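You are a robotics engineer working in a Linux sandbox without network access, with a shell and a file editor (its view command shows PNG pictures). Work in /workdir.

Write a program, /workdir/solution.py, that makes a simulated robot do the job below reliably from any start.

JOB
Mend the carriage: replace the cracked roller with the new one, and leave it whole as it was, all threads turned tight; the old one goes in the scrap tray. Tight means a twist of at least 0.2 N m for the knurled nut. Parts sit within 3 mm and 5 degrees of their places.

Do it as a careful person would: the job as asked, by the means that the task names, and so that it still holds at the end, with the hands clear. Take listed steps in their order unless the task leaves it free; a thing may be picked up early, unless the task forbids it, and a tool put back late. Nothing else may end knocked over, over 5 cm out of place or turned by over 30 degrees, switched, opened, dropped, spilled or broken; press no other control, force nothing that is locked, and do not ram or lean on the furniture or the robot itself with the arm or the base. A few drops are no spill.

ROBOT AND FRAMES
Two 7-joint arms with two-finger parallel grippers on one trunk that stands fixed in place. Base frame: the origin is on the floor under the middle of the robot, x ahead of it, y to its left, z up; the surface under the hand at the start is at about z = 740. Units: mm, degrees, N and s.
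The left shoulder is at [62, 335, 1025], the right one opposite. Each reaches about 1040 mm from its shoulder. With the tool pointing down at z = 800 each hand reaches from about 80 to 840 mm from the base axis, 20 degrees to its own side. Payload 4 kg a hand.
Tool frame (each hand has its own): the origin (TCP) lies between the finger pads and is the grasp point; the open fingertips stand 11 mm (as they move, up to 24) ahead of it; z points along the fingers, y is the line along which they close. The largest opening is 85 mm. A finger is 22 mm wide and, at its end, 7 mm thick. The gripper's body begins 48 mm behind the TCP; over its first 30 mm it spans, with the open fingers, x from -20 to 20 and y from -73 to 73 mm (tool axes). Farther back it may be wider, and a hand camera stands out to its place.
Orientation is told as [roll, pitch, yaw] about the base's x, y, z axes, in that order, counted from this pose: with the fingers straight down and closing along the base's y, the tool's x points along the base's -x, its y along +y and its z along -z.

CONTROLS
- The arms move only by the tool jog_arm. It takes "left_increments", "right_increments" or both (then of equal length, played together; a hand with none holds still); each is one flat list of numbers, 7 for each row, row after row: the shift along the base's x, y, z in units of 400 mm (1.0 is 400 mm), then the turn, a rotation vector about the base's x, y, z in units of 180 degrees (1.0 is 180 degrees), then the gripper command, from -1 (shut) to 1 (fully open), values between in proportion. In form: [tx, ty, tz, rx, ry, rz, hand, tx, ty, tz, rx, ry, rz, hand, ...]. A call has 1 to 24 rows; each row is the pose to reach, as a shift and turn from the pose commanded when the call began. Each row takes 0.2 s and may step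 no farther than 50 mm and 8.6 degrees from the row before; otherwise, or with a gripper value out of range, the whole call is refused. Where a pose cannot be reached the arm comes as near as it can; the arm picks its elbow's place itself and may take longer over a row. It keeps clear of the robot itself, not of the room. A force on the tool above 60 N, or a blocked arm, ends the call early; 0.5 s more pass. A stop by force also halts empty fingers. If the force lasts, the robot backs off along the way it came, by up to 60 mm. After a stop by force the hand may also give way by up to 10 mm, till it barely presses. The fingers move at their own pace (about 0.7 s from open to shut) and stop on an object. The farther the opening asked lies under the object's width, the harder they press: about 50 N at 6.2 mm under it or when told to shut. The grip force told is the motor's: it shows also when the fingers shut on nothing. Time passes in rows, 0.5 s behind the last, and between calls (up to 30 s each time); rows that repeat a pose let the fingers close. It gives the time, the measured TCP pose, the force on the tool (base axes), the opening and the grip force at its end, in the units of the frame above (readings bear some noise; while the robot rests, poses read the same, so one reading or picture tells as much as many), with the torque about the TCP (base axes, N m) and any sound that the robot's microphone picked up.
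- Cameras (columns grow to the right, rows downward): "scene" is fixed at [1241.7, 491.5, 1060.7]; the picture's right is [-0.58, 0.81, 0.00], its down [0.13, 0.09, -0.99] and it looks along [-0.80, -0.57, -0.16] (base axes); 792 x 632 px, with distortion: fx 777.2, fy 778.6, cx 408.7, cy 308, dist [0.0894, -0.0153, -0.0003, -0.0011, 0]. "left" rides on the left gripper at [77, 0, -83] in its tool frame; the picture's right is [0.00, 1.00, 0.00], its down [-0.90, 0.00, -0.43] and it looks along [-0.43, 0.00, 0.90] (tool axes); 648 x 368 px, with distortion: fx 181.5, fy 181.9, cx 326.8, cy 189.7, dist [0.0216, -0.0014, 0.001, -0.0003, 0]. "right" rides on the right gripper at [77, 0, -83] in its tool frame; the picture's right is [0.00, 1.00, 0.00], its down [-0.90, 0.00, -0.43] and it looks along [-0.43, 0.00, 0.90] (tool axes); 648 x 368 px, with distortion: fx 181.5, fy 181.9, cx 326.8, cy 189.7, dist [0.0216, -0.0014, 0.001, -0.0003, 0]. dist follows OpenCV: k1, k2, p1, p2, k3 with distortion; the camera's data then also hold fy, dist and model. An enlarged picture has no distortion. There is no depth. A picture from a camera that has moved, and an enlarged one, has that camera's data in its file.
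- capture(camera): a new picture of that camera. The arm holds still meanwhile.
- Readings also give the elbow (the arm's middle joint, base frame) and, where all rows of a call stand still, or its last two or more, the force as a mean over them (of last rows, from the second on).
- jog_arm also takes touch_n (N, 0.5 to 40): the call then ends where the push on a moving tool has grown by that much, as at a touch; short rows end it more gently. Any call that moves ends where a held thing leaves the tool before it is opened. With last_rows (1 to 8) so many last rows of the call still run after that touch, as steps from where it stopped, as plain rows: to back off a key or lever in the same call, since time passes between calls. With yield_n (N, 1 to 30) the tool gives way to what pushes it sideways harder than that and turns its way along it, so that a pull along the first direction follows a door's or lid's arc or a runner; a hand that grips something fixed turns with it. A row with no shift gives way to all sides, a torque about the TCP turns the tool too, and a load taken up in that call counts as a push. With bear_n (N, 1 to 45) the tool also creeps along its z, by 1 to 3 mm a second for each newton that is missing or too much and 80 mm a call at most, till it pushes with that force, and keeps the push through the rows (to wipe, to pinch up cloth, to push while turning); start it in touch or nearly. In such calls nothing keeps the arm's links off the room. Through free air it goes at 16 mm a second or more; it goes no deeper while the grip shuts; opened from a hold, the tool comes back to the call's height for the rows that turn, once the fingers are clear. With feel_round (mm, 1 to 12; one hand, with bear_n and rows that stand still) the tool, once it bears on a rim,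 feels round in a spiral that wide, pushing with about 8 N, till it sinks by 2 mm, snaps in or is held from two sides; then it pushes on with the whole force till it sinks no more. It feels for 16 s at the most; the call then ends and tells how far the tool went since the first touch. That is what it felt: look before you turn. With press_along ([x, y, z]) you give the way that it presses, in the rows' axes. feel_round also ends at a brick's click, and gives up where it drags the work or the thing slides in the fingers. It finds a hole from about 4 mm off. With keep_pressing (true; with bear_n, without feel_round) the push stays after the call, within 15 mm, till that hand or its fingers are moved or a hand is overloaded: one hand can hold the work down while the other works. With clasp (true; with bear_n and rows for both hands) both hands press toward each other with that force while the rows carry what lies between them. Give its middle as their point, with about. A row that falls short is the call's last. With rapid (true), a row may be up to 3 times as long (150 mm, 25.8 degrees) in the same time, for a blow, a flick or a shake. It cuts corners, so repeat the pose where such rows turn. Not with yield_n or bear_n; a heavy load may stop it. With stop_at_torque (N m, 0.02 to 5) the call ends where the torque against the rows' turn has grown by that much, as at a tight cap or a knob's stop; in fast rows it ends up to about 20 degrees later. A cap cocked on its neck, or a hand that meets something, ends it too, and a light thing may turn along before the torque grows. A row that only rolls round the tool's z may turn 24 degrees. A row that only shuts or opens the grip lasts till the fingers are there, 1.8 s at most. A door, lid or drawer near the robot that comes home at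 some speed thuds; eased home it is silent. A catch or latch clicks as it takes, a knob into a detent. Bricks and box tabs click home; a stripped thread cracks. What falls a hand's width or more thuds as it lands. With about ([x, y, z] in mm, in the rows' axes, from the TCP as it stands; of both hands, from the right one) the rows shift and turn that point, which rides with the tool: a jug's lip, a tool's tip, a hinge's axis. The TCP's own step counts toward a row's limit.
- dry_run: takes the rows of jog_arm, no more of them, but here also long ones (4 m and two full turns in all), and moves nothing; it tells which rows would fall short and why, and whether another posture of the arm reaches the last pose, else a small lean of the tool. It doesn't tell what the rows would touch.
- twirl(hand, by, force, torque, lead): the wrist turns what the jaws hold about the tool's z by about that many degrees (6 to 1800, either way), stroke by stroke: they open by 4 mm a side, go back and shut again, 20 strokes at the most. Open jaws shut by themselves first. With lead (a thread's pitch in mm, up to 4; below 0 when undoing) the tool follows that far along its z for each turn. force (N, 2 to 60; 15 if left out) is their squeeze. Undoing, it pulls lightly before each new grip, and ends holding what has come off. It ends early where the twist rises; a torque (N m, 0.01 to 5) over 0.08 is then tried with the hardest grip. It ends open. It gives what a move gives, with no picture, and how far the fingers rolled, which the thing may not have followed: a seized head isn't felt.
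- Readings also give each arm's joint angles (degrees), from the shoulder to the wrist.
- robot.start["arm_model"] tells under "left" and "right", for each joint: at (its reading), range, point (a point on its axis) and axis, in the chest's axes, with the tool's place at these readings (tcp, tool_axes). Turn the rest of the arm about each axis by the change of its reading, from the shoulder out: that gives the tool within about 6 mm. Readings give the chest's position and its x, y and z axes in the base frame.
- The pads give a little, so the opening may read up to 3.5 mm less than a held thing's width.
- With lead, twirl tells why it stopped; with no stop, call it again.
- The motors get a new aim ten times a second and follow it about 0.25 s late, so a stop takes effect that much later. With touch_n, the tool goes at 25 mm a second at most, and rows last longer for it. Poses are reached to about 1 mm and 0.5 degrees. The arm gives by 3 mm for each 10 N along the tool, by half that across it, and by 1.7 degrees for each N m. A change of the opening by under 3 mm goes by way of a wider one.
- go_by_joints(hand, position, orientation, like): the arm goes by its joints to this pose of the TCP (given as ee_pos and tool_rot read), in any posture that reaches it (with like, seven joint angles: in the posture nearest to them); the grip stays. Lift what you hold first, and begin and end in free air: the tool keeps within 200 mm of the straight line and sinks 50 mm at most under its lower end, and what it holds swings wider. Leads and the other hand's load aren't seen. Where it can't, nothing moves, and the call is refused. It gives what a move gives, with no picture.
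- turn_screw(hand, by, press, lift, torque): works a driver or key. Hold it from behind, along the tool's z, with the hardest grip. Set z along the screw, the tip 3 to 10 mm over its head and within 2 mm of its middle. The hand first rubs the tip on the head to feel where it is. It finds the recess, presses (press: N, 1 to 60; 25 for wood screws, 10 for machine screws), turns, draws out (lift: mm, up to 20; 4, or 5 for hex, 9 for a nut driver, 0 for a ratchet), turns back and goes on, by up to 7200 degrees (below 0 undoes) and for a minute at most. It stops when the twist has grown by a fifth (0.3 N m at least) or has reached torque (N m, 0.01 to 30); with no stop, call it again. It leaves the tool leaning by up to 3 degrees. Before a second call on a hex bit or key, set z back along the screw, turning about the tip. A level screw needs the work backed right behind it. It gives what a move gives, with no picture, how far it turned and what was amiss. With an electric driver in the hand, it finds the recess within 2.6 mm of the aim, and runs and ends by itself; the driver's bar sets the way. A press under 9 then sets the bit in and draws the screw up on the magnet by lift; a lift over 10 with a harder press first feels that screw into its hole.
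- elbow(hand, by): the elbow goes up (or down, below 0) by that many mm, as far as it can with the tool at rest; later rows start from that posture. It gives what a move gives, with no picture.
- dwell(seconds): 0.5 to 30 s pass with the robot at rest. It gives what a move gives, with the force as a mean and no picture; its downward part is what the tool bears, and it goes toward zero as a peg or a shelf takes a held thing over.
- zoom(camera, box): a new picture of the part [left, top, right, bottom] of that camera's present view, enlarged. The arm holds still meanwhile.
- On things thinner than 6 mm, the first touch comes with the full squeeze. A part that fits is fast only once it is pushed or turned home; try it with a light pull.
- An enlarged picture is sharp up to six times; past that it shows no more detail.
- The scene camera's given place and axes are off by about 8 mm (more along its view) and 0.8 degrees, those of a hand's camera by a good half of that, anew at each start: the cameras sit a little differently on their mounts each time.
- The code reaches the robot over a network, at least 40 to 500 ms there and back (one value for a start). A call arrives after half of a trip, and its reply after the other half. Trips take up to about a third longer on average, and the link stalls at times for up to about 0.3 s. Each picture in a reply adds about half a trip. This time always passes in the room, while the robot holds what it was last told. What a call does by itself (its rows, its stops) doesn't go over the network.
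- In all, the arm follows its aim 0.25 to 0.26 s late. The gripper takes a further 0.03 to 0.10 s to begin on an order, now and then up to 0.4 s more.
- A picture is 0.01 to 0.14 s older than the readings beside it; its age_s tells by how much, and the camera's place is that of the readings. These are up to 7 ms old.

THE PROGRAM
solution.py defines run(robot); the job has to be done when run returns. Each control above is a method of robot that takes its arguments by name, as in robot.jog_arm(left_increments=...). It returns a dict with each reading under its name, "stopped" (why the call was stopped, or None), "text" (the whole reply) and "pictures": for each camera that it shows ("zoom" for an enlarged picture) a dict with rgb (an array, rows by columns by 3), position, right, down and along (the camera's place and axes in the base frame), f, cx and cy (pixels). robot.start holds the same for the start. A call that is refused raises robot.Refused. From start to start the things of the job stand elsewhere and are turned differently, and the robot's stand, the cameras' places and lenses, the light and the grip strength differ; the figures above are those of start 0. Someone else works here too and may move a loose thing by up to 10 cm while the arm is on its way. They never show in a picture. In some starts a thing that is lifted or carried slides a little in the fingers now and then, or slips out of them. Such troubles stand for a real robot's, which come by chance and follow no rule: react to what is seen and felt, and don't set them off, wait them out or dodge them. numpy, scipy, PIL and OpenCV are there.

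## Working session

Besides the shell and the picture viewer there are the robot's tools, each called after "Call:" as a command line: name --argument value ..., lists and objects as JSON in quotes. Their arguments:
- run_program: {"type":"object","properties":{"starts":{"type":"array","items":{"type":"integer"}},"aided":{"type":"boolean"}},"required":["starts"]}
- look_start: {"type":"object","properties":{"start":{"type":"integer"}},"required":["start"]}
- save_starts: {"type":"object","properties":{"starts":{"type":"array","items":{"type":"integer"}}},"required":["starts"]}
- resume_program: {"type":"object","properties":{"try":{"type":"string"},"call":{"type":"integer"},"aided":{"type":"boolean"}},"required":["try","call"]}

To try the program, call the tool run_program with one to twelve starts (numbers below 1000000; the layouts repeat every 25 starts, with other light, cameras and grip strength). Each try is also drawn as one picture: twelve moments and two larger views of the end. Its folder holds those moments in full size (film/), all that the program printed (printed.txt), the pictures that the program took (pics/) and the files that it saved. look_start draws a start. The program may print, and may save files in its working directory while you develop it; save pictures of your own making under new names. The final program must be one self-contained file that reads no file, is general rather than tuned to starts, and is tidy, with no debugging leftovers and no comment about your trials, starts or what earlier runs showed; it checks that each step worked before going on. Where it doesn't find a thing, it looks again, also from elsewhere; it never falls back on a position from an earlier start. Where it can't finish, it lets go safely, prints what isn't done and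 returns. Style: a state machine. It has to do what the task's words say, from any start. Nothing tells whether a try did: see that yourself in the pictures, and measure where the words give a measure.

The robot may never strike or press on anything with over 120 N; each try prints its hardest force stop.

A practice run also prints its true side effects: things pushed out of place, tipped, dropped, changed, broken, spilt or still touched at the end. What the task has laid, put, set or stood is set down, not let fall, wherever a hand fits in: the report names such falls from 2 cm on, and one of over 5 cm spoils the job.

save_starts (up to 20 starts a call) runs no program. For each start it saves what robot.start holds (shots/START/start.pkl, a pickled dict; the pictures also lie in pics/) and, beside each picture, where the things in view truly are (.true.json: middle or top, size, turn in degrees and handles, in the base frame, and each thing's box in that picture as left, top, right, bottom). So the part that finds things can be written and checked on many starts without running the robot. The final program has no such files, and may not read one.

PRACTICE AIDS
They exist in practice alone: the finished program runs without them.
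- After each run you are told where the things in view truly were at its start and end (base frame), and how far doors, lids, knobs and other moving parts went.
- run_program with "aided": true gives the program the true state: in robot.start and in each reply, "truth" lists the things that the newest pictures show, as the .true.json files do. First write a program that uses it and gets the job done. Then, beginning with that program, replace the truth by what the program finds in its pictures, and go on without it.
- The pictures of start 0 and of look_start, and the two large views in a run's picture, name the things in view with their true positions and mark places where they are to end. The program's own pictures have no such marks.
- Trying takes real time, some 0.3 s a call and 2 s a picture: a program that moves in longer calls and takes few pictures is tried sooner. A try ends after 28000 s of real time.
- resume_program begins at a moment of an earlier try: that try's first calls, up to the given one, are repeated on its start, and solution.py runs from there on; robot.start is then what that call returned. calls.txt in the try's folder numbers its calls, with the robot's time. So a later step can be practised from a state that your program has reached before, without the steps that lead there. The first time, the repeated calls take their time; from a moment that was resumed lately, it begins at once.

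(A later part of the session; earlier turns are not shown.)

```bash
cd /workdir && cat src/10_parts.py src/20_vision.py
```

```text
"""Mend the carriage: take it apart, swap the cracked roller and rebuild it.

The right hand does the work and its camera does the looking. Lengths are in
mm, angles in degrees. A pose is a 4 x 4 matrix; a part's own frame has its
origin in the middle of its underside, z up and x along its length.
"""
from collections import Counter
from contextlib import suppress
from copy import copy
from dataclasses import dataclass
from enum import Enum, auto
from functools import lru_cache
from itertools import combinations, islice, product
from typing import NamedTuple

import cv2
import numpy as np
from scipy.optimize import least_squares
from scipy.spatial.transform import Rotation

TABLE_Z = 740.0
STUD_X = 27.0                  # studs and pins, from the carriage's middle
PIN_X, PIN_Y = 48.0, 27.0
STUD_TOP, PIN_TOP = 113.0, 63.0    # over the table
THREAD_PITCH = 1.25
THREAD_LENGTH = 8.0            # a nut's way from the thread's start to its seat
NUT_TORQUES = (0.26, 0.26, 0.23)   # N m, asked in turn; weak fingers slip a little above
WIDEST = 85.0                  # the fingers' opening
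UP = np.array([0.0, 0.0, 1.0])


class Setback(Exception):
    """A step did not work; it may be tried again."""


# ---------------------------------------------------------------- geometry

def turn(axis, degrees):
    """The rotation matrix about a unit axis."""
    return Rotation.from_rotvec(np.multiply(axis, degrees), degrees=True).as_matrix()


def rotation_vector(matrix):
    return Rotation.from_matrix(matrix).as_rotvec(degrees=True)


def make_pose(position, axes=np.eye(3)):
    pose = np.eye(4)
    pose[:3, :3], pose[:3, 3] = axes, position
    return pose


def shifted(pose, shift):
    return make_pose(pose[:3, 3] + shift, pose[:3, :3])


def at_height(pose, z):
    return shifted(pose, UP * (z - pose[2, 3]))


def transform(pose, points):
    return np.asarray(points, float) @ pose[:3, :3].T + pose[:3, 3]


def unit(vector):
    return vector / (np.linalg.norm(vector) + 1e-9)


def bearing(vector):
    return np.degrees(np.arctan2(vector[1], vector[0]))


def wrapped(angle, period=360.0):
    return (angle + period / 2) % period - period / 2


def lean(pose):
    """The angle between a part's axis and the vertical."""
    return np.degrees(np.arccos(np.clip(pose[2, 2], -1, 1)))


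def slant(tool):
    """The angle between the fingers and straight down."""
    return 180 - lean(tool)


def levelled(axes):
    """The nearest axes with z exactly up, level or down."""
    return turn(unit(np.cross(UP, axes[:, 2])), -wrapped(lean(axes), 90)) @ axes


def apart(pose, other):
    """The level distance between two poses."""
    return np.linalg.norm(pose[:2, 3] - other[:2, 3])


def circle(radius, z, x=0.0, y=0.0, flutes=0):
    angle = np.linspace(0, 2 * np.pi, 112, endpoint=False)
    radius = radius - 0.7 * np.abs(np.sin(flutes * angle / 2))
    return np.column_stack([x + radius * np.cos(angle), y + radius * np.sin(angle),
                            np.full(len(angle), float(z))])


def oblong(length, width, corner, z):
    points = circle(corner, z) @ turn(UP, 1)
    return points + np.sign(points) * [length / 2 - corner, width / 2 - corner, 0]


def along_loop(loop, spacing):
    """Evenly spaced points on a closed line, and its direction at each."""
    steps = np.roll(loop, -1, axis=0) - loop
    lengths = np.linalg.norm(steps, axis=1) + 1e-9
    ends = np.cumsum(lengths)
    at = np.arange(spacing / 2, ends[-1], spacing)
    index = np.searchsorted(ends, at)
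    directions = steps[index] / lengths[index, None]
    return loop[index] + directions * (at - (ends - lengths)[index])[:, None], directions


# ------------------------------------------------------------------- parts

def is_red(r, g, b):
    return (r > 1.6 * g + 5) & (g - b < 0.3 * (r - b))


def is_yellow(r, g, b):
    return (r > 1.6 * b + 10) & (g - b > 0.5 * (r - b)) & (g < 1.05 * r)


def is_brown(r, g, b):
    return (r > 1.35 * b + 3) & (b > 0.36 * r) & (np.abs(g - b - 0.53 * (r - b)) < 0.25 * (r - b))


def is_blue(r, g, b):
    return (b > 1.3 * r + 4) & (b > 1.08 * g)


def is_grey(r, g, b):
    return np.minimum(np.minimum(r, g), b) > 0.7 * np.maximum(np.maximum(r, g), b)


@dataclass(frozen=True, eq=False)
class Kind:
    """What a sort of part looks like and how it is held."""
    name: str
    colour: object      # test on the red, green and blue of pixels
    body: np.ndarray    # points whose convex hull gives the silhouette
    rims: tuple         # sharp edges that show from above
    width: float        # between the fingers
    tip_z: float        # fingertips over the underside, when held
    seat_z: float       # underside over the table, when built in
    symmetry: float     # the turn after which it looks the same; 0 if round
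    under_rims: tuple = ()      # sharp edges that show from below
    reversible: bool = False    # the same either way up
    blocks: tuple = ()          # its shape as an obstacle, where the hull is too coarse

    @property
    def height(self):
        return self.body[:, 2].max()

    @property
    def breadth(self):
        return np.ptp(self.body[:, 1])

    @property
    def radius(self):
        return np.linalg.norm(self.body[:, :2], axis=1).max()

    @property
    def middle(self):
        return UP * self.height / 2

    @property
    def is_long(self):
        return self.symmetry == 180

    @property
    def spin(self):
        """How far a fit has to search about the part's axis."""
        return min(self.symmetry / 2, 13)

    @property
    def lattice(self):
        """Points that fill the box round the part."""
        lines = map(np.linspace, self.body.min(0), self.body.max(0), (11, 7, 2))
        return np.array(list(product(*lines)))

    def footing(self, pose):
        """The point under the part's middle that is level with its lowest point."""
        return np.r_[transform(pose, self.middle)[:2], transform(pose, self.body)[:, 2].min()]

    def resting(self, axes, spot):
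        """The pose with these axes whose footing is the spot."""
        return make_pose(spot - self.footing(make_pose(0, axes)), axes)

    def spun(self, pose, angle):
        """The pose, turned about the vertical through the part's middle."""
        return self.resting(turn(UP, angle) @ pose[:3, :3], self.footing(pose))


def ring_kind(name, colour, radius, seat_z):
    return Kind(name, colour, np.vstack([circle(radius, 0.4), circle(radius, 14)]),
                (circle(radius - 0.15, 13.9), circle(5.2, 14), circle(4.4, 13.2)),
                width=2 * radius, tip_z=2.5, seat_z=seat_z, symmetry=0, reversible=True,
                under_rims=(circle(radius - 0.15, 0.1), circle(5.2, 0), circle(4.4, 0.8)))


CORNERS = [(PIN_X * i, PIN_Y * j) for i, j in product((-1, 1), repeat=2)]
CAP = Kind("thread cap", is_red,
           np.vstack([circle(7.2, 0), circle(8, 0.8),
                      *(circle(4 + 4 * np.cos(a), 12 + 4 * np.sin(a))
                        for a in np.linspace(0, np.pi / 2, 6))]),
           (), width=16, tip_z=2.5, seat_z=104, symmetry=0,
           under_rims=(circle(7.8, 0.6), circle(5, 0), circle(4.2, 0.8)))
NUT = Kind("knurled nut", is_yellow, np.vstack([circle(9, 0), circle(12.6, 4), circle(12.6, 16)]),
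           (circle(13, 16, flutes=14), circle(4.9, 16)),
           width=26, tip_z=3, seat_z=82, symmetry=360 / 14,
           under_rims=(circle(13, 4, flutes=14), circle(8.7, 0.1), circle(4.9, 0)))
CLAMP = Kind("belt clamp", is_blue, np.vstack([oblong(92, 22, 4, 0.4), oblong(92, 22, 4, 10)]),
             (oblong(92, 22, 4, 9.7),
              *(circle(r, z, x) for x in (-STUD_X, STUD_X) for r, z in ((5.6, 10), (4.8, 9.2)))),
             width=22, tip_z=2, seat_z=72, symmetry=180, reversible=True)
COVER = Kind("cover", is_grey,
             np.vstack([oblong(120, 70, 8, 0), oblong(120, 70, 8, 4), oblong(76, 26, 5, 16)]),
             (oblong(120, 70, 8, 4), oblong(76, 26, 5, 15.7),
              *(circle(4.8, 16, x) for x in (-STUD_X, STUD_X)),
              *(circle(4.8, 4, x, y) for x, y in CORNERS)),
             width=26, tip_z=6.5, seat_z=56, symmetry=180,
             blocks=(oblong(120, 70, 8, 4), oblong(76, 26, 5, 16)))
COLLAR = ring_kind("brass collar", is_yellow, 10, seat_z=42)
ROLLER = ring_kind("new roller", is_grey, 17, seat_z=28)
OLD_ROLLER = ring_kind("cracked roller", is_brown, 17, seat_z=28)
TRAY_FLOOR = 4.0
TRAY = Kind("scrap tray", is_yellow, np.vstack([oblong(110, 85, 10, 0), oblong(110, 85, 10, 30)]),
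            (oblong(110, 85, 10, 30), oblong(104, 79, 7, 30)),
            width=85, tip_z=0, seat_z=0, symmetry=180,
            blocks=(oblong(110, 85, 10, TRAY_FLOOR),
                    *(oblong(110, 4, 1, 30) + (0, y, 0) for y in (-41, 41)),
                    *(oblong(4, 85, 1, 30) + (x, 0, 0) for x in (-53, 53))))
FRAME_BLOCKS = (oblong(204, 34, 2, 22), oblong(124, 74, 8, ROLLER.seat_z),
                *(circle(r, z, x) for x in (-STUD_X, STUD_X)
                  for r, z in ((7, COVER.seat_z), (4, STUD_TOP))),
                *(circle(4, PIN_TOP, x, y) for x, y in CORNERS))


def tip_ahead(opening):
    """How far the fingertips stand ahead of the TCP; they swing on an arc."""
    return -32.6 + 57 * np.sqrt(1 - ((opening - 10) / 115) ** 2)


def hand_blocks(opening):
    """The gripper as convex blocks: the corners of each, in the tool's frame."""
    tip, half = tip_ahead(opening), opening / 2

    def block(x, outline):
        return np.array([(i, y, z) for i in x for y, z in outline], float)

    finger = block((-11, 11), [(half, tip), (half + 7, tip), (half + 14, tip - 8),
                               (half + 17, tip - 38), (half, tip - 38)])
    link = np.vstack([block((-19, 19), [(half + 1, tip - 38), (half + 16, tip - 38), (10, -60)]),
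                      block((-15, 15), [(half + 30, tip - 48), (half / 2 + 52, -60),
                                        (half / 2 + 52, -78)])])
    palm = np.vstack([block((-20, 20), [(-25, -48), (25, -48), (-38, -78), (38, -78)]),
                      block((-25, 25), [(-42, -85), (42, -85)])])
    return [finger, finger * [1, -1, 1], link, link * [1, -1, 1], palm]


# ------------------------------------------------------------------ vision

def camera_pose(picture):
    axes = np.column_stack([picture["right"], picture["down"], picture["along"]])
    return make_pose(picture["position"], Rotation.from_matrix(axes).as_matrix())


def sample(image, pixels):
    """Read an image at a table of pixel positions; zero outside it."""
    return cv2.remap(image, pixels.astype(np.float32), None, cv2.INTER_LINEAR)


def disc(radius):
    return cv2.getStructuringElement(cv2.MORPH_ELLIPSE, (2 * int(radius) + 1,) * 2)


def blobs(mask):
    """The pixel positions of each connected patch, largest first."""
    count, labels, stats, _ = cv2.connectedComponentsWithStats(mask.astype(np.uint8))
    order = sorted(range(1, count), key=lambda i: -stats[i, cv2.CC_STAT_AREA])
    return [np.argwhere(labels == i)[:, ::-1] for i in order[:60]]


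class View:
    """A picture without distortion, and where it was taken from."""

    def __init__(self, picture, mount, correction):
        self.stated = camera_pose(picture)
        self.tool = self.stated @ np.linalg.inv(mount)
        self.pose = self.stated @ correction
        self.f, self.centre = picture["f"], np.array([picture["cx"], picture["cy"]])
        self.rgb = np.ascontiguousarray(picture["rgb"], np.uint8)
        self.clear = np.zeros(self.rgb.shape[:2], np.float32)
        self.clear[3:-3, 3:-3] = 1

    def project(self, points):
        local = (np.asarray(points) - self.pose[:3, 3]) @ self.pose[:3, :3]
        return self.f * local[..., :2] / np.maximum(local[..., 2:], 1) + self.centre

    def on_level(self, pixels, z):
        """Where the rays through these pixels meet the level z."""
        flat = (np.asarray(pixels, float) - self.centre) / self.f
        rays = flat @ self.pose[:3, :2].T + self.pose[:3, 2]
        return self.pose[:3, 3] + rays * (z - self.pose[2, 3]) / np.minimum(rays[..., 2:], -1e-3)

    def scale(self, point):
        """Pixels for each mm at this point."""
        return self.f / max((point - self.pose[:3, 3]) @ self.pose[:3, 2], 1)

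    def silhouette(self, points):
        hull = cv2.convexHull(np.clip(self.project(points), -2e4, 2e4).astype(np.float32))
        mask = np.zeros(self.clear.shape, np.uint8)
        return cv2.fillConvexPoly(mask, np.round(hull).astype(np.int32), 1)

    def without(self, bodies, margin=1.0):
        """This view, disregarding what lies behind these convex bodies or close by them."""
        view = copy(self)
        view.clear = self.clear.copy()
        for body in bodies:
            border = disc(1 + min(margin * self.scale(body.mean(0)), 40))
            view.clear[cv2.dilate(self.silhouette(body), border) > 0] = 0
        return view

    def shows(self, points):
        return sample(self.clear, self.project(points)[None])[0] > 0.99

    def coloured(self, colour):
        smooth = cv2.GaussianBlur(self.rgb.astype(np.float32), (0, 0), 0.8)
        return colour(*smooth.transpose(2, 0, 1)) & (self.clear > 0)

    def edges(self, blur):
        """The colour gradient's tensor (xx, xy, yy) and the clear mask, as one image."""
        smooth = cv2.GaussianBlur(self.rgb.astype(np.float32) / 255, (0, 0), blur)
        lab = cv2.cvtColor(smooth, cv2.COLOR_RGB2Lab)
        across, down = (cv2.Sobel(lab, cv2.CV_32F, *way) * blur / 3.2 for way in ((1, 0), (0, 1)))
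        return np.dstack([(across * across).sum(2), (across * down).sum(2),
                          (down * down).sum(2), self.clear]).astype(np.float32)

    def bare_table(self, seeds):
        """The smooth, table-coloured area that hangs together with the seed points."""
        pixels = np.round(self.project(seeds)[self.shows(seeds)]).astype(int)
        if len(pixels) < 5:
            return np.zeros_like(self.clear)
        at_seeds = pixels[:, 1], pixels[:, 0]
        logs = np.log(cv2.GaussianBlur(self.rgb.astype(np.float32), (0, 0), 1.2) + 10)
        slope = np.sqrt(sum((cv2.Sobel(logs, cv2.CV_32F, *way) ** 2).mean(2)
                            for way in ((1, 0), (0, 1)))) / 8
        change = cv2.GaussianBlur(logs, (0, 0), 1) - np.median(logs[at_seeds], axis=0)
        light = change.mean(2)
        hue = np.linalg.norm(change - light[..., None], axis=2)
        smooth = slope < max(0.014, 3 * np.median(slope[at_seeds]))
        alike = smooth & (hue < 0.04) & (light > -0.45) & (light < 0.3) & (self.clear > 0)
        count, labels = cv2.connectedComponents(cv2.erode(alike.astype(np.uint8), disc(1)), None, 4)
        seeded = np.bincount(labels[at_seeds], minlength=count) > 0.05 * len(pixels)
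        return cv2.dilate((seeded[labels] & (labels > 0)).astype(np.float32), disc(1))


def colour_share(views, kind, pose):
    """How much of what shows of a part at this pose has the part's colour."""
    shares = []
    for view in views:
        area = (view.silhouette(transform(pose, kind.body)) > 0) & (view.clear > 0)
        if area.any():
            shares.append(view.coloured(kind.colour)[area].mean())
    return np.mean(shares or 0)


class Fit(NamedTuple):
    pose: np.ndarray
    match: float        # the share of the outline that lies on an edge
    evidence: float     # grows with each point that does, falls with each that doesn't


def outline(kind, pose, view):
    """Points and directions, in the part's frame, of the edges that a view shows."""
    spacing = np.sqrt(kind.radius) / 4
    pixels = view.project(transform(pose, kind.body)).astype(np.float32)
    hull = kind.body[cv2.convexHull(pixels, returnPoints=False).ravel()]
    points, directions = along_loop(hull, spacing)
    eye = transform(np.linalg.inv(pose), view.pose[:3, 3]) - kind.middle
    rims = kind.rims if eye[2] > 0 else kind.under_rims
    if not rims or abs(eye[2]) < kind.height / 2 + 15:
        return points, directions
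    beyond = (rims[0][0, 2] - points[:, 2]) * np.sign(eye[2]) > 1
    lines = [(points[beyond], directions[beyond])] + [along_loop(rim, spacing) for rim in rims]
    return tuple(np.vstack(column) for column in zip(*lines))


def edge_strength(view, edges, points, directions, axes, positions):
    """For many poses, the colour step across each outline point, and if it shows."""
    places = points @ axes.transpose(0, 2, 1) + positions[:, None]
    pixels = view.project(places)
    way = view.project(places + 0.1 * directions @ axes.transpose(0, 2, 1)) - pixels
    u, v = np.moveaxis(way / (np.linalg.norm(way, axis=-1, keepdims=True) + 1e-9), -1, 0)
    xx, xy, yy, shows = np.moveaxis(sample(edges, pixels), -1, 0)
    across = np.maximum(xx * v * v - 2 * xy * u * v + yy * u * u, 0)
    along = np.maximum(xx + yy - across, 0)
    return np.maximum(np.sqrt(across) - np.sqrt(along), 0) * shows, shows


def fit_pose(views, kind, guess, span, frame=np.eye(3), blurs=(1.0, 0.5, 0.2)):
    """Lay a part's outline on the pictures' edges.

    span bounds the search round the guess: shifts along the frame's three axes,
    tilts about its x and y, and the spin about the part's own axis.
    """
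    random = np.random.default_rng(0)
    span = np.array(span, float)
    middle = transform(guess, kind.middle)
    grain = np.array([1, 1, 1, *np.degrees([1.5, 1.5, 1]) / kind.radius])

    def poses(trials):
        tilt = Rotation.from_rotvec(trials[:, 3:5] @ frame.T[:2], degrees=True).as_matrix()
        axes = tilt @ guess[:3, :3] @ turn(UP, trials[:, 5:])
        return axes, middle + trials[:, :3] @ frame.T - axes @ kind.middle

    def strengths(scenes, trials):
        return np.concatenate([edge_strength(*scene, *poses(trials)) for scene in scenes], axis=2)

    pose = guess
    trials = np.vstack([np.zeros(6), random.uniform(-span, span, (3000, 6))])
    trials[::2, 3:5] = 0
    for blur in blurs:
        scenes = [(view, view.edges(max(blur * view.scale(middle), 0.9)), *outline(kind, pose, view))
                  for view in views]
        for spread in (1.0, 0.5, 0.3, 0.15):
            best = trials[np.argsort(-np.sqrt(strengths(scenes, trials)[0]).sum(1))[:25]]
            first, second, third = best[random.integers(len(best), size=(3, 300))]
            bred = first + (second - third) * random.uniform(0, 1, (300, 1))
            noise = random.normal(size=bred.shape) * np.minimum(grain * blur * spread, span)
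            trials = np.vstack([best, np.clip(bred + noise, -span, span)])
        axes, positions = poses(best[:1])
        pose = make_pose(positions[0], axes[0])
    strength, shows = strengths(scenes, best[:1])
    hits = (strength > 2).sum()
    return Fit(pose, hits / max(shows.sum(), 0.4 * shows.size), hits - 0.6 * shows.sum())


def fit_any_way_up(views, kind, guess):
    """Fit a part near the guess that may stand, lie on its side or be upside down."""
    on_side = turn((1, 0, 0), 90)
    attitudes = [guess[:3, :3]]
    if kind is CLAMP:
        attitudes += [guess[:3, :3] @ on_side]
    if not kind.is_long:
        attitudes += [on_side @ on_side] * (not kind.reversible)
        attitudes += [turn(UP, heading) @ on_side
                      for heading in range(0, 180 if kind.reversible else 360, 30)]
    middle = transform(guess, kind.middle)
    poses = [make_pose(middle - axes @ kind.middle, axes) for axes in attitudes]
    for count, reach, tilt, blurs in ((None, 10, 16, (1.4, 0.6)), (4, 3, 12, (0.6, 0.3)),
                                      (2, 3, 8, (0.5, 0.2))):
        span = (reach, reach, reach, tilt, tilt, kind.spin)
        fits = [fit_pose(views, kind, pose, span, pose[:3, :3], blurs) for pose in poses[:count]]
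        fits.sort(key=lambda fit: -fit.evidence)
        poses = [fit.pose for fit in fits]
    return fits[0]


def settled_on(z, views, kind, pose):
    """The fitted pose, moved along the line of sight to rest at z; None if it is far from that."""
    footing = kind.footing(pose)
    if abs(footing[2] - z) > 7 or abs(wrapped(lean(pose), 90)) > (4 if kind is COVER else 9):
        return None
    sight = np.mean([view.pose[:3, 3] for view in views], axis=0) - footing
    return kind.resting(levelled(pose[:3, :3]), footing + sight * (z - footing[2]) / sight[2])


def likely_poses(views, kind, places, weights, count=5):
    """Where, among these weighted places, the views best show the part."""
    yaws = np.arange(0, 180, 7.5) if kind.is_long else [0]
    scores = np.zeros((len(yaws), len(places)))
    face = kind.body[::len(kind.body) // 16] * [0.7, 0.7, 0] + 0.8 * kind.height * UP
    for view in views:
        edges = view.edges(1.2)
        tinted = view.coloured(kind.colour).astype(np.float32)
        for score, yaw in zip(scores, yaws):
            axes = turn(UP, yaw)
            tint = sample(tinted, view.project(places[:, None] + face @ axes.T)).mean(1)
            hopeful = np.flatnonzero(tint > 0.3)[:30000]
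            if not len(hopeful):
                continue
            loops = kind.rims or (circle(kind.radius, kind.height / 2),)
            for loop in loops:
                lines = along_loop(loop, np.ptp(loop[:, 0]) / 4)
                strength, _ = edge_strength(view, edges, *lines, axes[None], places[hopeful])
                evidence = np.log1p(np.minimum(strength, 8)).mean(1)
                score[hopeful] += tint[hopeful] * evidence / len(loops)
    scores *= weights
    found = []
    while len(found) < count and scores.max(initial=0) > 0:
        yaw, place = np.unravel_index(scores.argmax(), scores.shape)
        found.append(make_pose(places[place], turn(UP, yaws[yaw])))
        scores[:, np.linalg.norm(places - places[place], axis=1) < max(kind.radius, 14)] = 0
    return found


def find_carriage(views):
    """The carriage's rough pose: two red caps on a blue clamp, alike in all views."""
    def support(colour, points):
        return sum(sample(cv2.dilate(view.coloured(colour).astype(np.float32), disc(5)),
                          view.project(points)[None])[0] for view in views)

    pairs = []
    for view in views:
        spots = [view.on_level(patch.mean(0), TABLE_Z + CAP.seat_z + CAP.height / 2)
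                 for patch in blobs(view.coloured(is_red)) if len(patch) > 15]
        pairs += [(a, b) for a, b in combinations(spots, 2)
                  if abs(np.linalg.norm(a - b) - 2 * STUD_X) < 8]
    if not pairs:
        return None
    first, second = np.array(pairs).transpose(1, 0, 2)
    middles = (first + second) / 2 * [1, 1, 0] + TABLE_Z * UP
    votes = np.array([support(is_red, first), support(is_red, second),
                      support(is_blue, middles + NUT.seat_z * UP)])
    best = np.argmax(votes.sum(0) + votes.min(0))
    if votes[:, best].min() < 1.5:
        return None
    return make_pose(middles[best], turn(UP, wrapped(bearing(first[best] - second[best]), 180)))


def cap_pixel(view, place):
    """Where the middle of the cap expected near this place shows, or None."""
    scale, expected = view.scale(place), view.project(place)
    red = cv2.morphologyEx(view.coloured(is_red).astype(np.uint8), cv2.MORPH_OPEN, disc(3 * scale))
    spots = [patch.mean(0) for patch in blobs(red) if len(patch) > 130 * scale ** 2]
    spot = min(spots, key=lambda pixel: np.linalg.norm(pixel - expected), default=None)
    if spot is None or np.linalg.norm(spot - expected) > 25 * scale:
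        return None
    guess = make_pose(view.on_level(spot, place[2]) - CAP.middle)
    sight = Rotation.align_vectors(place - view.pose[:3, 3], UP)[0].as_matrix()
    pose, match, _ = fit_pose([view], CAP, guess, (3, 3, 18, 0, 0, 0), sight)
    if match < 0.75 or not view.shows(transform(pose, CAP.body)).all():
        return None
    return view.project(transform(pose, CAP.middle))


def solve_calibration(sightings, caps):
    """Solve for the camera's mounting error and the places of the two caps.

    sightings holds (view, which cap, pixel). The caps' height is the least
    certain figure, so the nominal one is kept if the pictures agree with it.
    """
    def unpack(x):
        return make_pose(x[:3], turn(x[3:6], 1)), caps + np.c_[x[6:10].reshape(2, 2), [x[10]] * 2]

    def misfits(x, height_weight):
        correction, places = unpack(x)
        errors = [x[:3] / 50, x[3:6] / 5, [x[10] * height_weight]]
        for view, cap, pixel in sightings:
            view.pose = view.stated @ correction
            errors.append((view.project(places[cap]) - pixel) / view.scale(places[cap]))
        return np.concatenate(errors)

    fit = least_squares(misfits, np.zeros(11), args=(0,), loss="soft_l1", f_scale=0.2)
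    if abs(fit.x[10]) < 4:
        fit = least_squares(misfits, fit.x, args=(2,), loss="soft_l1", f_scale=0.2)
    if np.percentile(np.abs(fit.fun[7:]), 80) > 0.4:
        raise Setback("the views of the caps do not agree")
    return unpack(fit.x)
```

```bash
cd /workdir && cat src/30_table.py src/40_hand.py
```

```text
# --------------------------------------------------------------- table map

@lru_cache
def hand_points(opening):
    """Points on the gripper, its camera and the wrist, in the tool's frame."""
    camera = np.array(list(product((45, 100), (-24, 24), (-62, -160))), float)
    connector = np.array(list(product((-60, -30), (-25, 25), (-85, -130))), float)
    edges = [np.linspace(a, b, 5) for block in hand_blocks(opening) + [camera, connector]
             for a, b in combinations(block, 2)]
    wrist = [circle(radius, z)[::7] for radius, z in ((40, -82), (48, -140), (48, -220))]
    return np.unique(np.round(np.vstack(edges + wrist) / 2) * 2, axis=0)


class TableMap:
    """Where the table is bare, and how high things stand on the rest of it."""

    CELL = 2.0
    ORIGIN = np.array([100.0, -600.0])
    SHAPE = (550, 500)

    def __init__(self, z):
        self.z = z
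        rows, columns = np.indices(self.SHAPE)
        flat = np.dstack([columns, rows]) * self.CELL + self.ORIGIN
        self.points = np.dstack([flat, np.full(self.SHAPE, z)])
        self.bare = np.zeros(self.SHAPE, bool)
        self.shunned = np.zeros(self.SHAPE, bool)     # may have been covered since the survey
        self.clutter = None                           # taken by things of no concern
        self.heights = np.zeros(self.SHAPE)
        self.room_by_level = {}

    def distances(self, point):
        return np.linalg.norm((self.points - point)[..., :2], axis=2)

    def cells(self, points):
        return (np.asarray(points)[..., :2] - self.ORIGIN) / self.CELL

    def depth(self, mask):
        """For each cell, how far it lies inside the mask."""
        return cv2.distanceTransform(mask.astype(np.uint8), cv2.DIST_L2, 5).clip(max=1e3) * self.CELL

    def footprint(self, points):
        hull = cv2.convexHull(np.round(self.cells(points)).astype(np.int32))
        return cv2.fillConvexPoly(np.zeros(self.SHAPE, np.uint8), hull, 1) > 0

    def survey(self, views, seeds):
        """Note where any view shows bare table; most of the seed points lie on it."""
        self.bare = np.any([sample(view.bare_table(seeds), view.project(self.points)) > 0.5
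                            for view in views], axis=0)
        self.shunned[:] = False

    def shun(self, pose, radius):
        self.shunned |= self.distances(pose[:3, 3]) < radius

    def shows_through(self, body):
        """Whether the table was seen where this body should cover it."""
        return self.bare[self.footprint(body)].mean() > 0.3

    def tops(self, blocks):
        """The height of these blocks over each cell."""
        return np.max([self.footprint(block) * np.float32(block[:, 2].max() - self.z)
                       for block in blocks], axis=0)

    def unexplained(self, blocks):
        """How deep each cell lies in a patch that is neither bare nor these blocks' shadow."""
        known = np.any([self.footprint(block) for block in blocks], axis=0)
        return self.depth(~self.bare & (self.depth(~known) > 18))

    def tidy_up(self, blocks, all_known):
        """Strike the known things from the survey. If that is all parts, the rest is clutter."""
        depth = self.unexplained(blocks)
        self.bare = depth == 0
        if self.clutter is None and all_known:
            self.clutter = self.depth(depth <= 6) < 8

    def new_patches(self, blocks):
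        """The middles of the largest patches that neither clutter nor these blocks account for."""
        if self.clutter is None:
            return []
        return [self.points[patch[:, 1], patch[:, 0]].mean(0)
                for patch in blobs((self.unexplained(blocks) > 5) & ~self.clutter)[:3]]

    def taken_places(self, blocks, margin):
        """Places on the table, and on top of these blocks, where something else may lie."""
        taken = (self.depth(self.bare) < margin) & (self.depth(~self.bare) < 80)
        if self.clutter is not None:
            taken &= ~self.clutter
        return (self.points + self.tops(blocks)[..., None] * UP)[::2, ::2][taken[::2, ::2]]

    def raise_heights(self, blocks):
        """Known things get their heights; unknown ones are taken to rise steeply to the wall."""
        depth, y = self.unexplained(blocks), self.points[..., 1]
        front = np.minimum.accumulate(np.where(depth == 0, y, np.inf)[::-1])[::-1]
        rise = 15 + 2 * np.where(np.isinf(front), depth, front - y)
        self.heights = np.maximum(np.where(depth > 6, np.minimum(rise, 270), 0), self.tops(blocks))
        self.room_by_level = {}

    def free_room(self, reserved):
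        """For each cell, the radius of the free table round it, outside the reserved bodies."""
        taken = np.any([self.heights > 0, self.shunned, *map(self.footprint, reserved)], axis=0)
        return self.depth(~taken)

    def room(self, height):
        """For each cell, the distance to the nearest thing that is higher than this."""
        if height not in self.room_by_level:
            self.room_by_level[height] = self.depth(self.heights <= height + 0.5)
        return self.room_by_level[height]

    def clearance(self, points):
        """The least level distance from these points to anything as high as they are."""
        heights = np.clip(points[:, 2] - self.z, 0, 280)
        levels = np.where(heights < 130, heights // 2 * 2, heights // 10 * 10)
        columns, rows = np.clip(np.round(self.cells(points)).astype(int),
                                0, np.subtract(self.SHAPE[::-1], 1)).T
        return min(self.room(level)[rows[levels == level], columns[levels == level]].min()
                   for level in np.unique(levels))

    def detour(self, start, goal, radius, allowed):
        """The point by way of which a load of this radius passes over least, or None."""
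        hazard = np.float32(1 + (self.room(0) < radius + 10) + 4 * (self.room(35) < radius + 20))
        spots = self.points[::6, ::6][(allowed & (self.room(35) > 40))[::6, ::6]]
        spots = np.vstack([(start + goal) / 2, spots])
        cost = np.r_[0, np.full(len(spots) - 1, 30.0)]
        for end in (start, goal):
            ways = self.cells(np.linspace(end, spots, 30, axis=1))
            cost += np.linalg.norm((spots - end)[:, :2], axis=1) * sample(hazard, ways).mean(1)
        return spots[cost.argmin()] if cost.argmin() else None
# -------------------------------------------------------------------- hand

def tool_axes(yaw, tilt=0.0):
    """Fingers down, turned by yaw; a tilt points them toward the camera's side."""
    return turn(UP, yaw) @ turn((0, 1, 0), tilt) @ np.diag([-1.0, 1.0, -1.0])


def tool_yaw(pose):
    """The tool's yaw, counted within the wrist's range."""
    return wrapped(bearing(pose[:3, 1]) + 60) - 150


def pose_figures(pose):
    """The tool's position, its tilt as a rotation vector, and its yaw."""
    yaw = tool_yaw(pose)
    return np.r_[pose[:3, 3], rotation_vector(pose[:3, :3] @ tool_axes(yaw).T), yaw]


def partway(start, goal, share):
    """A pose between two others, the wrist turning the way that its range allows."""
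    figures = (1 - share) * pose_figures(start) + share * pose_figures(goal)
    return make_pose(figures[:3], turn(figures[3:6], 1) @ tool_axes(figures[6]))


def poses_between(start, goal, step):
    """A straight way in rows; a fast one slows down at its end."""
    change = pose_figures(goal) - pose_figures(start)
    shift, tilt, swing = map(np.linalg.norm, np.split(change, [3, 6]))
    shares = np.linspace(0, 1, int(np.ceil(max(shift / step, (tilt + swing) / 8, 1))) + 1)[1:]
    if shift * shares[0] > 8:
        shares = np.r_[shares[:-1], 1 - shares[0] * np.array([0.4, 0.1, 0])]
    return [partway(start, goal, share) for share in shares]


class Hand:
    """One arm with its gripper and camera, driven by absolute poses."""

    def __init__(self, robot, side):
        self.robot, self.side, self.reply = robot, side, robot.start
        self.aim = self.pose
        self.asked_opening = min(self.opening, WIDEST)
        self.heard = ""
        self.fell_short = False
        self.lens = robot.start["pictures"][side]
        self.mount = np.linalg.inv(self.pose) @ camera_pose(self.lens)
        self.correction = np.eye(4)
        model = robot.start["arm_model"][side]
        shoulder, elbow, wrist = np.array(model["point"])[1::2]
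        self.shoulder = shoulder + robot.start["chest position"]
        self.links = np.linalg.norm([elbow - shoulder, wrist - elbow], axis=1)
        self.wrist = -UP * np.linalg.norm(wrist - model["tcp"])

    def reading(self, name):
        return np.array(self.reply[f"{self.side}_{name}"])

    @property
    def pose(self):
        axes = Rotation.from_euler("xyz", self.reading("tool_rot"), degrees=True).as_matrix()
        return make_pose(self.reading("ee_pos"), axes @ tool_axes(0))

    @property
    def opening(self):
        return float(self.reading("gripper_width"))

    @property
    def is_twisted(self):
        """Whether the arm is in a posture from which its joints would run into their ends."""
        angles = self.reading("joint angles")
        return (self.fell_short or max(abs(angles[::2][:3]) - (100, 130, 130)) > 0
                or abs(angles[6] - tool_yaw(self.pose) - 140) > 170)

    def holds(self, width):
        return abs(self.opening - width) < 3.5 and self.reading("grasp_force") > 5

    def joints(self, pose, swing=0.0):
        """The elbow and the wrist at this pose, the elbow swung outward from the top."""
        wrist = transform(pose, self.wrist)
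        span, along = np.linalg.norm(wrist - self.shoulder), unit(wrist - self.shoulder)
        upper, fore = self.links
        run = min((span ** 2 + upper ** 2 - fore ** 2) / (2 * span), upper)
        across = turn(along, swing) @ unit(UP - along * along[2])
        return self.shoulder + along * run + across * np.sqrt(upper ** 2 - run ** 2), wrist

    def slack(self, pose):
        """How much farther the arm could stretch, or its wrist bend, at this pose."""
        elbow, wrist = self.joints(pose)
        bend = np.degrees(np.arccos(unit(wrist - elbow) @ pose[:3, 2]))
        return min(self.links.sum() - np.linalg.norm(wrist - self.shoulder), 2 * (117 - bend))

    def arm_points(self, pose):
        """Points on the underside of the arm, as far as it is over the table."""
        elbow, wrist = self.joints(pose, swing=45)
        line = np.vstack([np.linspace(self.shoulder, elbow, 12), np.linspace(elbow, wrist, 8)])
        line = line[line[:, 0] > self.shoulder[0] + 200]
        return (line[:, None] + [(0, -45, -35), (0, 0, -55), (0, 45, -35)]).reshape(-1, 3)

    def leaned_into_reach(self, pose):
        """The pose, with the wrist leaned toward the shoulder as far as reach needs."""
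        axis = unit(np.cross(pose[:3, 3] - self.shoulder, UP))
        for angle in range(0, 60, 2):
            leaned = make_pose(pose[:3, 3], turn(axis, angle) @ pose[:3, :3])
            if self.slack(leaned) > 12:
                break
        return leaned

    def steps_to(self, poses):
        return [(pose[:3, 3] - self.aim[:3, 3], rotation_vector(pose[:3, :3] @ self.aim[:3, :3].T))
                for pose in poses]

    def increments(self, steps):
        grip = np.clip(2 * self.asked_opening / WIDEST - 1, -1, 1)
        rows = [[*shift / 400, *rotation / 180, grip] for shift, rotation in steps]
        return {f"{self.side}_increments": np.ravel(rows).tolist()}

    def can_reach(self, *poses):
        way = [row for start, goal in zip((self.aim, *poses), poses)
               for row in poses_between(start, goal, 40)[::-6][::-1]]
        return "fall short" not in self.robot.dry_run(**self.increments(self.steps_to(way)))["text"]

    def jog(self, steps, **guard):
        """Run one call. True if its touch or torque guard ended it."""
        self.reply = self.robot.jog_arm(**self.increments(steps), **guard)
        self.heard += str(self.reply.get("heard", ""))
        shift, rotation = steps[-1]
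        stopped = self.reply["stopped"] or ""
        if "on the row's line" in stopped:
            done = (self.pose[:3, 3] - self.aim[:3, 3]) @ shift / max(shift @ shift, 1e-9)
            shift, rotation = done * shift, done * rotation
        self.aim = make_pose(self.aim[:3, 3] + shift, turn(rotation, 1) @ self.aim[:3, :3])
        short = "out of reach" in self.reply["text"]
        missed_by = np.linalg.norm(self.aim[:3, 3] - self.pose[:3, 3])
        if short or (stopped and "on the row's line" not in stopped):
            self.aim = self.pose
        if stopped and "asked" not in stopped:
            raise Setback(stopped)
        if short and not stopped and missed_by > 5:
            self.fell_short = True
            raise Setback("a pose was out of reach")
        return bool(stopped)

    def rows_clear_of_wall(self, rows):
        """How many rows may run before the elbow swings out beyond the shoulder."""
        room = self.reading("elbow")[1] - self.shoulder[1] + 35
        for count, row in enumerate(rows):
            outward = transform(self.aim, self.wrist)[1] - transform(row, self.wrist)[1]
            sway = 0.6 * outward + 0.9 * max(tool_yaw(row) - tool_yaw(self.aim), 0)
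            if self.side == "right" and sway > max(room, 3):
                return count
        return len(rows)

    def move(self, *goals, step=40.0, rest=0, opening=None, **guard):
        """Go straight from goal to goal, then rest some rows. True if a guard ended it."""
        if opening is not None:
            self.asked_opening = opening
        legs = [leg for leg in zip((self.aim, *goals), goals) if not np.allclose(*leg)]
        rows = [row for leg in legs for row in poses_between(*leg, step)] or [goals[-1]]
        rows += [goals[-1]] * rest
        while rows:
            count = len(np.array_split(rows, -(-len(rows) // 22))[0])
            if self.rows_clear_of_wall(rows[:count]) < count:
                self.reply = self.robot.elbow(hand=self.side, by=200)
                count = max(self.rows_clear_of_wall(rows[:count]), 4)
            if self.jog(self.steps_to(rows[:count]), **guard):
                return True
            rows = rows[count:]
        return False

    def settle(self, goal, within=0.6):
        """Come to rest in free air, exactly over the goal. True if something is in the way."""
        if self.move(goal, step=5, rest=2, touch_n=10):
            return True
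        for _ in range(4):
            if apart(self.pose, goal) < within:
                break
            error, twist = self.steps_to([self.pose])[0]
            self.aim = make_pose(self.aim[:3, 3] + 0.3 * error, turn(twist, 0.3) @ self.aim[:3, :3])
            self.move(goal, rest=1)
        return False

    def roll(self, angle, rise=0.0, step=13.0, **guard):
        """Turn about the tool's axis, anticlockwise seen from above, while rising."""
        back = -self.aim[:3, 2]
        shares = np.linspace(0, 1, int(abs(angle) // step) + 2)[1:]
        return self.jog([(back * rise * share, back * angle * share) for share in shares], **guard)

    def set_fingers(self, opening):
        self.move(self.aim, opening=opening)

    def feel(self, on_rim):
        """Press lightly downward, feeling round for a hole or giving way sideways."""
        way = {"feel_round": 4} if on_rim else {"yield_n": 2}
        self.reply = self.robot.jog_arm(**self.increments(self.steps_to([self.aim] * 6)),
                                        bear_n=8, press_along=[0, 0, -1], **way)
        self.aim = self.pose

    def stroke(self, way):
        """Touch what lies just under the fingertips and slide it this way."""
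        self.move(shifted(self.aim, -UP * 12), step=2, touch_n=3)
        self.move(shifted(self.aim, way), step=2.5, bear_n=6, press_along=[0, 0, -1])
        self.aim = self.pose

    def tighten(self, torque):
        """Turn a nut slowly till it resists with this torque, and a little on. True if it did."""
        reached = self.roll(-50, step=2.5, stop_at_torque=torque)
        self.roll(-8, step=2.5)
        return reached

    def go_by_joints(self, position, yaw, **posture):
        self.reply = self.robot.go_by_joints(hand=self.side, position=list(map(float, position)),
                                             orientation=[0, 0, yaw], **posture)
        self.aim, self.fell_short = self.pose, False

    def finder(self, pose):
        """The camera's geometry with the tool at this pose."""
        view = View(self.lens, self.mount, self.correction)
        view.pose = pose @ self.mount @ self.correction
        return view

    def would_see(self, points, pose):
        """Whether these points would show from this pose, past the open fingers."""
        view = self.finder(pose).without([transform(pose, block) for block in hand_blocks(WIDEST)])
        return view.shows(points).mean() > 0.8

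    def look(self, points=None, margin=12.0):
        """A view enlarged on these points, or the whole view, without the fingers."""
        size = np.array(self.lens["rgb"].shape[1::-1])
        low, high = np.zeros(2), size
        if points is not None:
            finder = self.finder(self.pose)
            pixels = finder.project(points)
            border = margin * finder.scale(np.mean(points, axis=0))
            low = np.clip(pixels.min(0) - border, 0, size - 40)
            high = np.clip(pixels.max(0) + border, low + 40, size)
        reply = self.robot.zoom(camera=self.side, box=[int(edge) for edge in (*low, *high)])
        view = View(reply["pictures"]["zoom"], self.mount, self.correction)
        fingers = [transform(view.tool, block) for block in hand_blocks(self.opening)]
        return view.without(fingers, margin=0.6)
```

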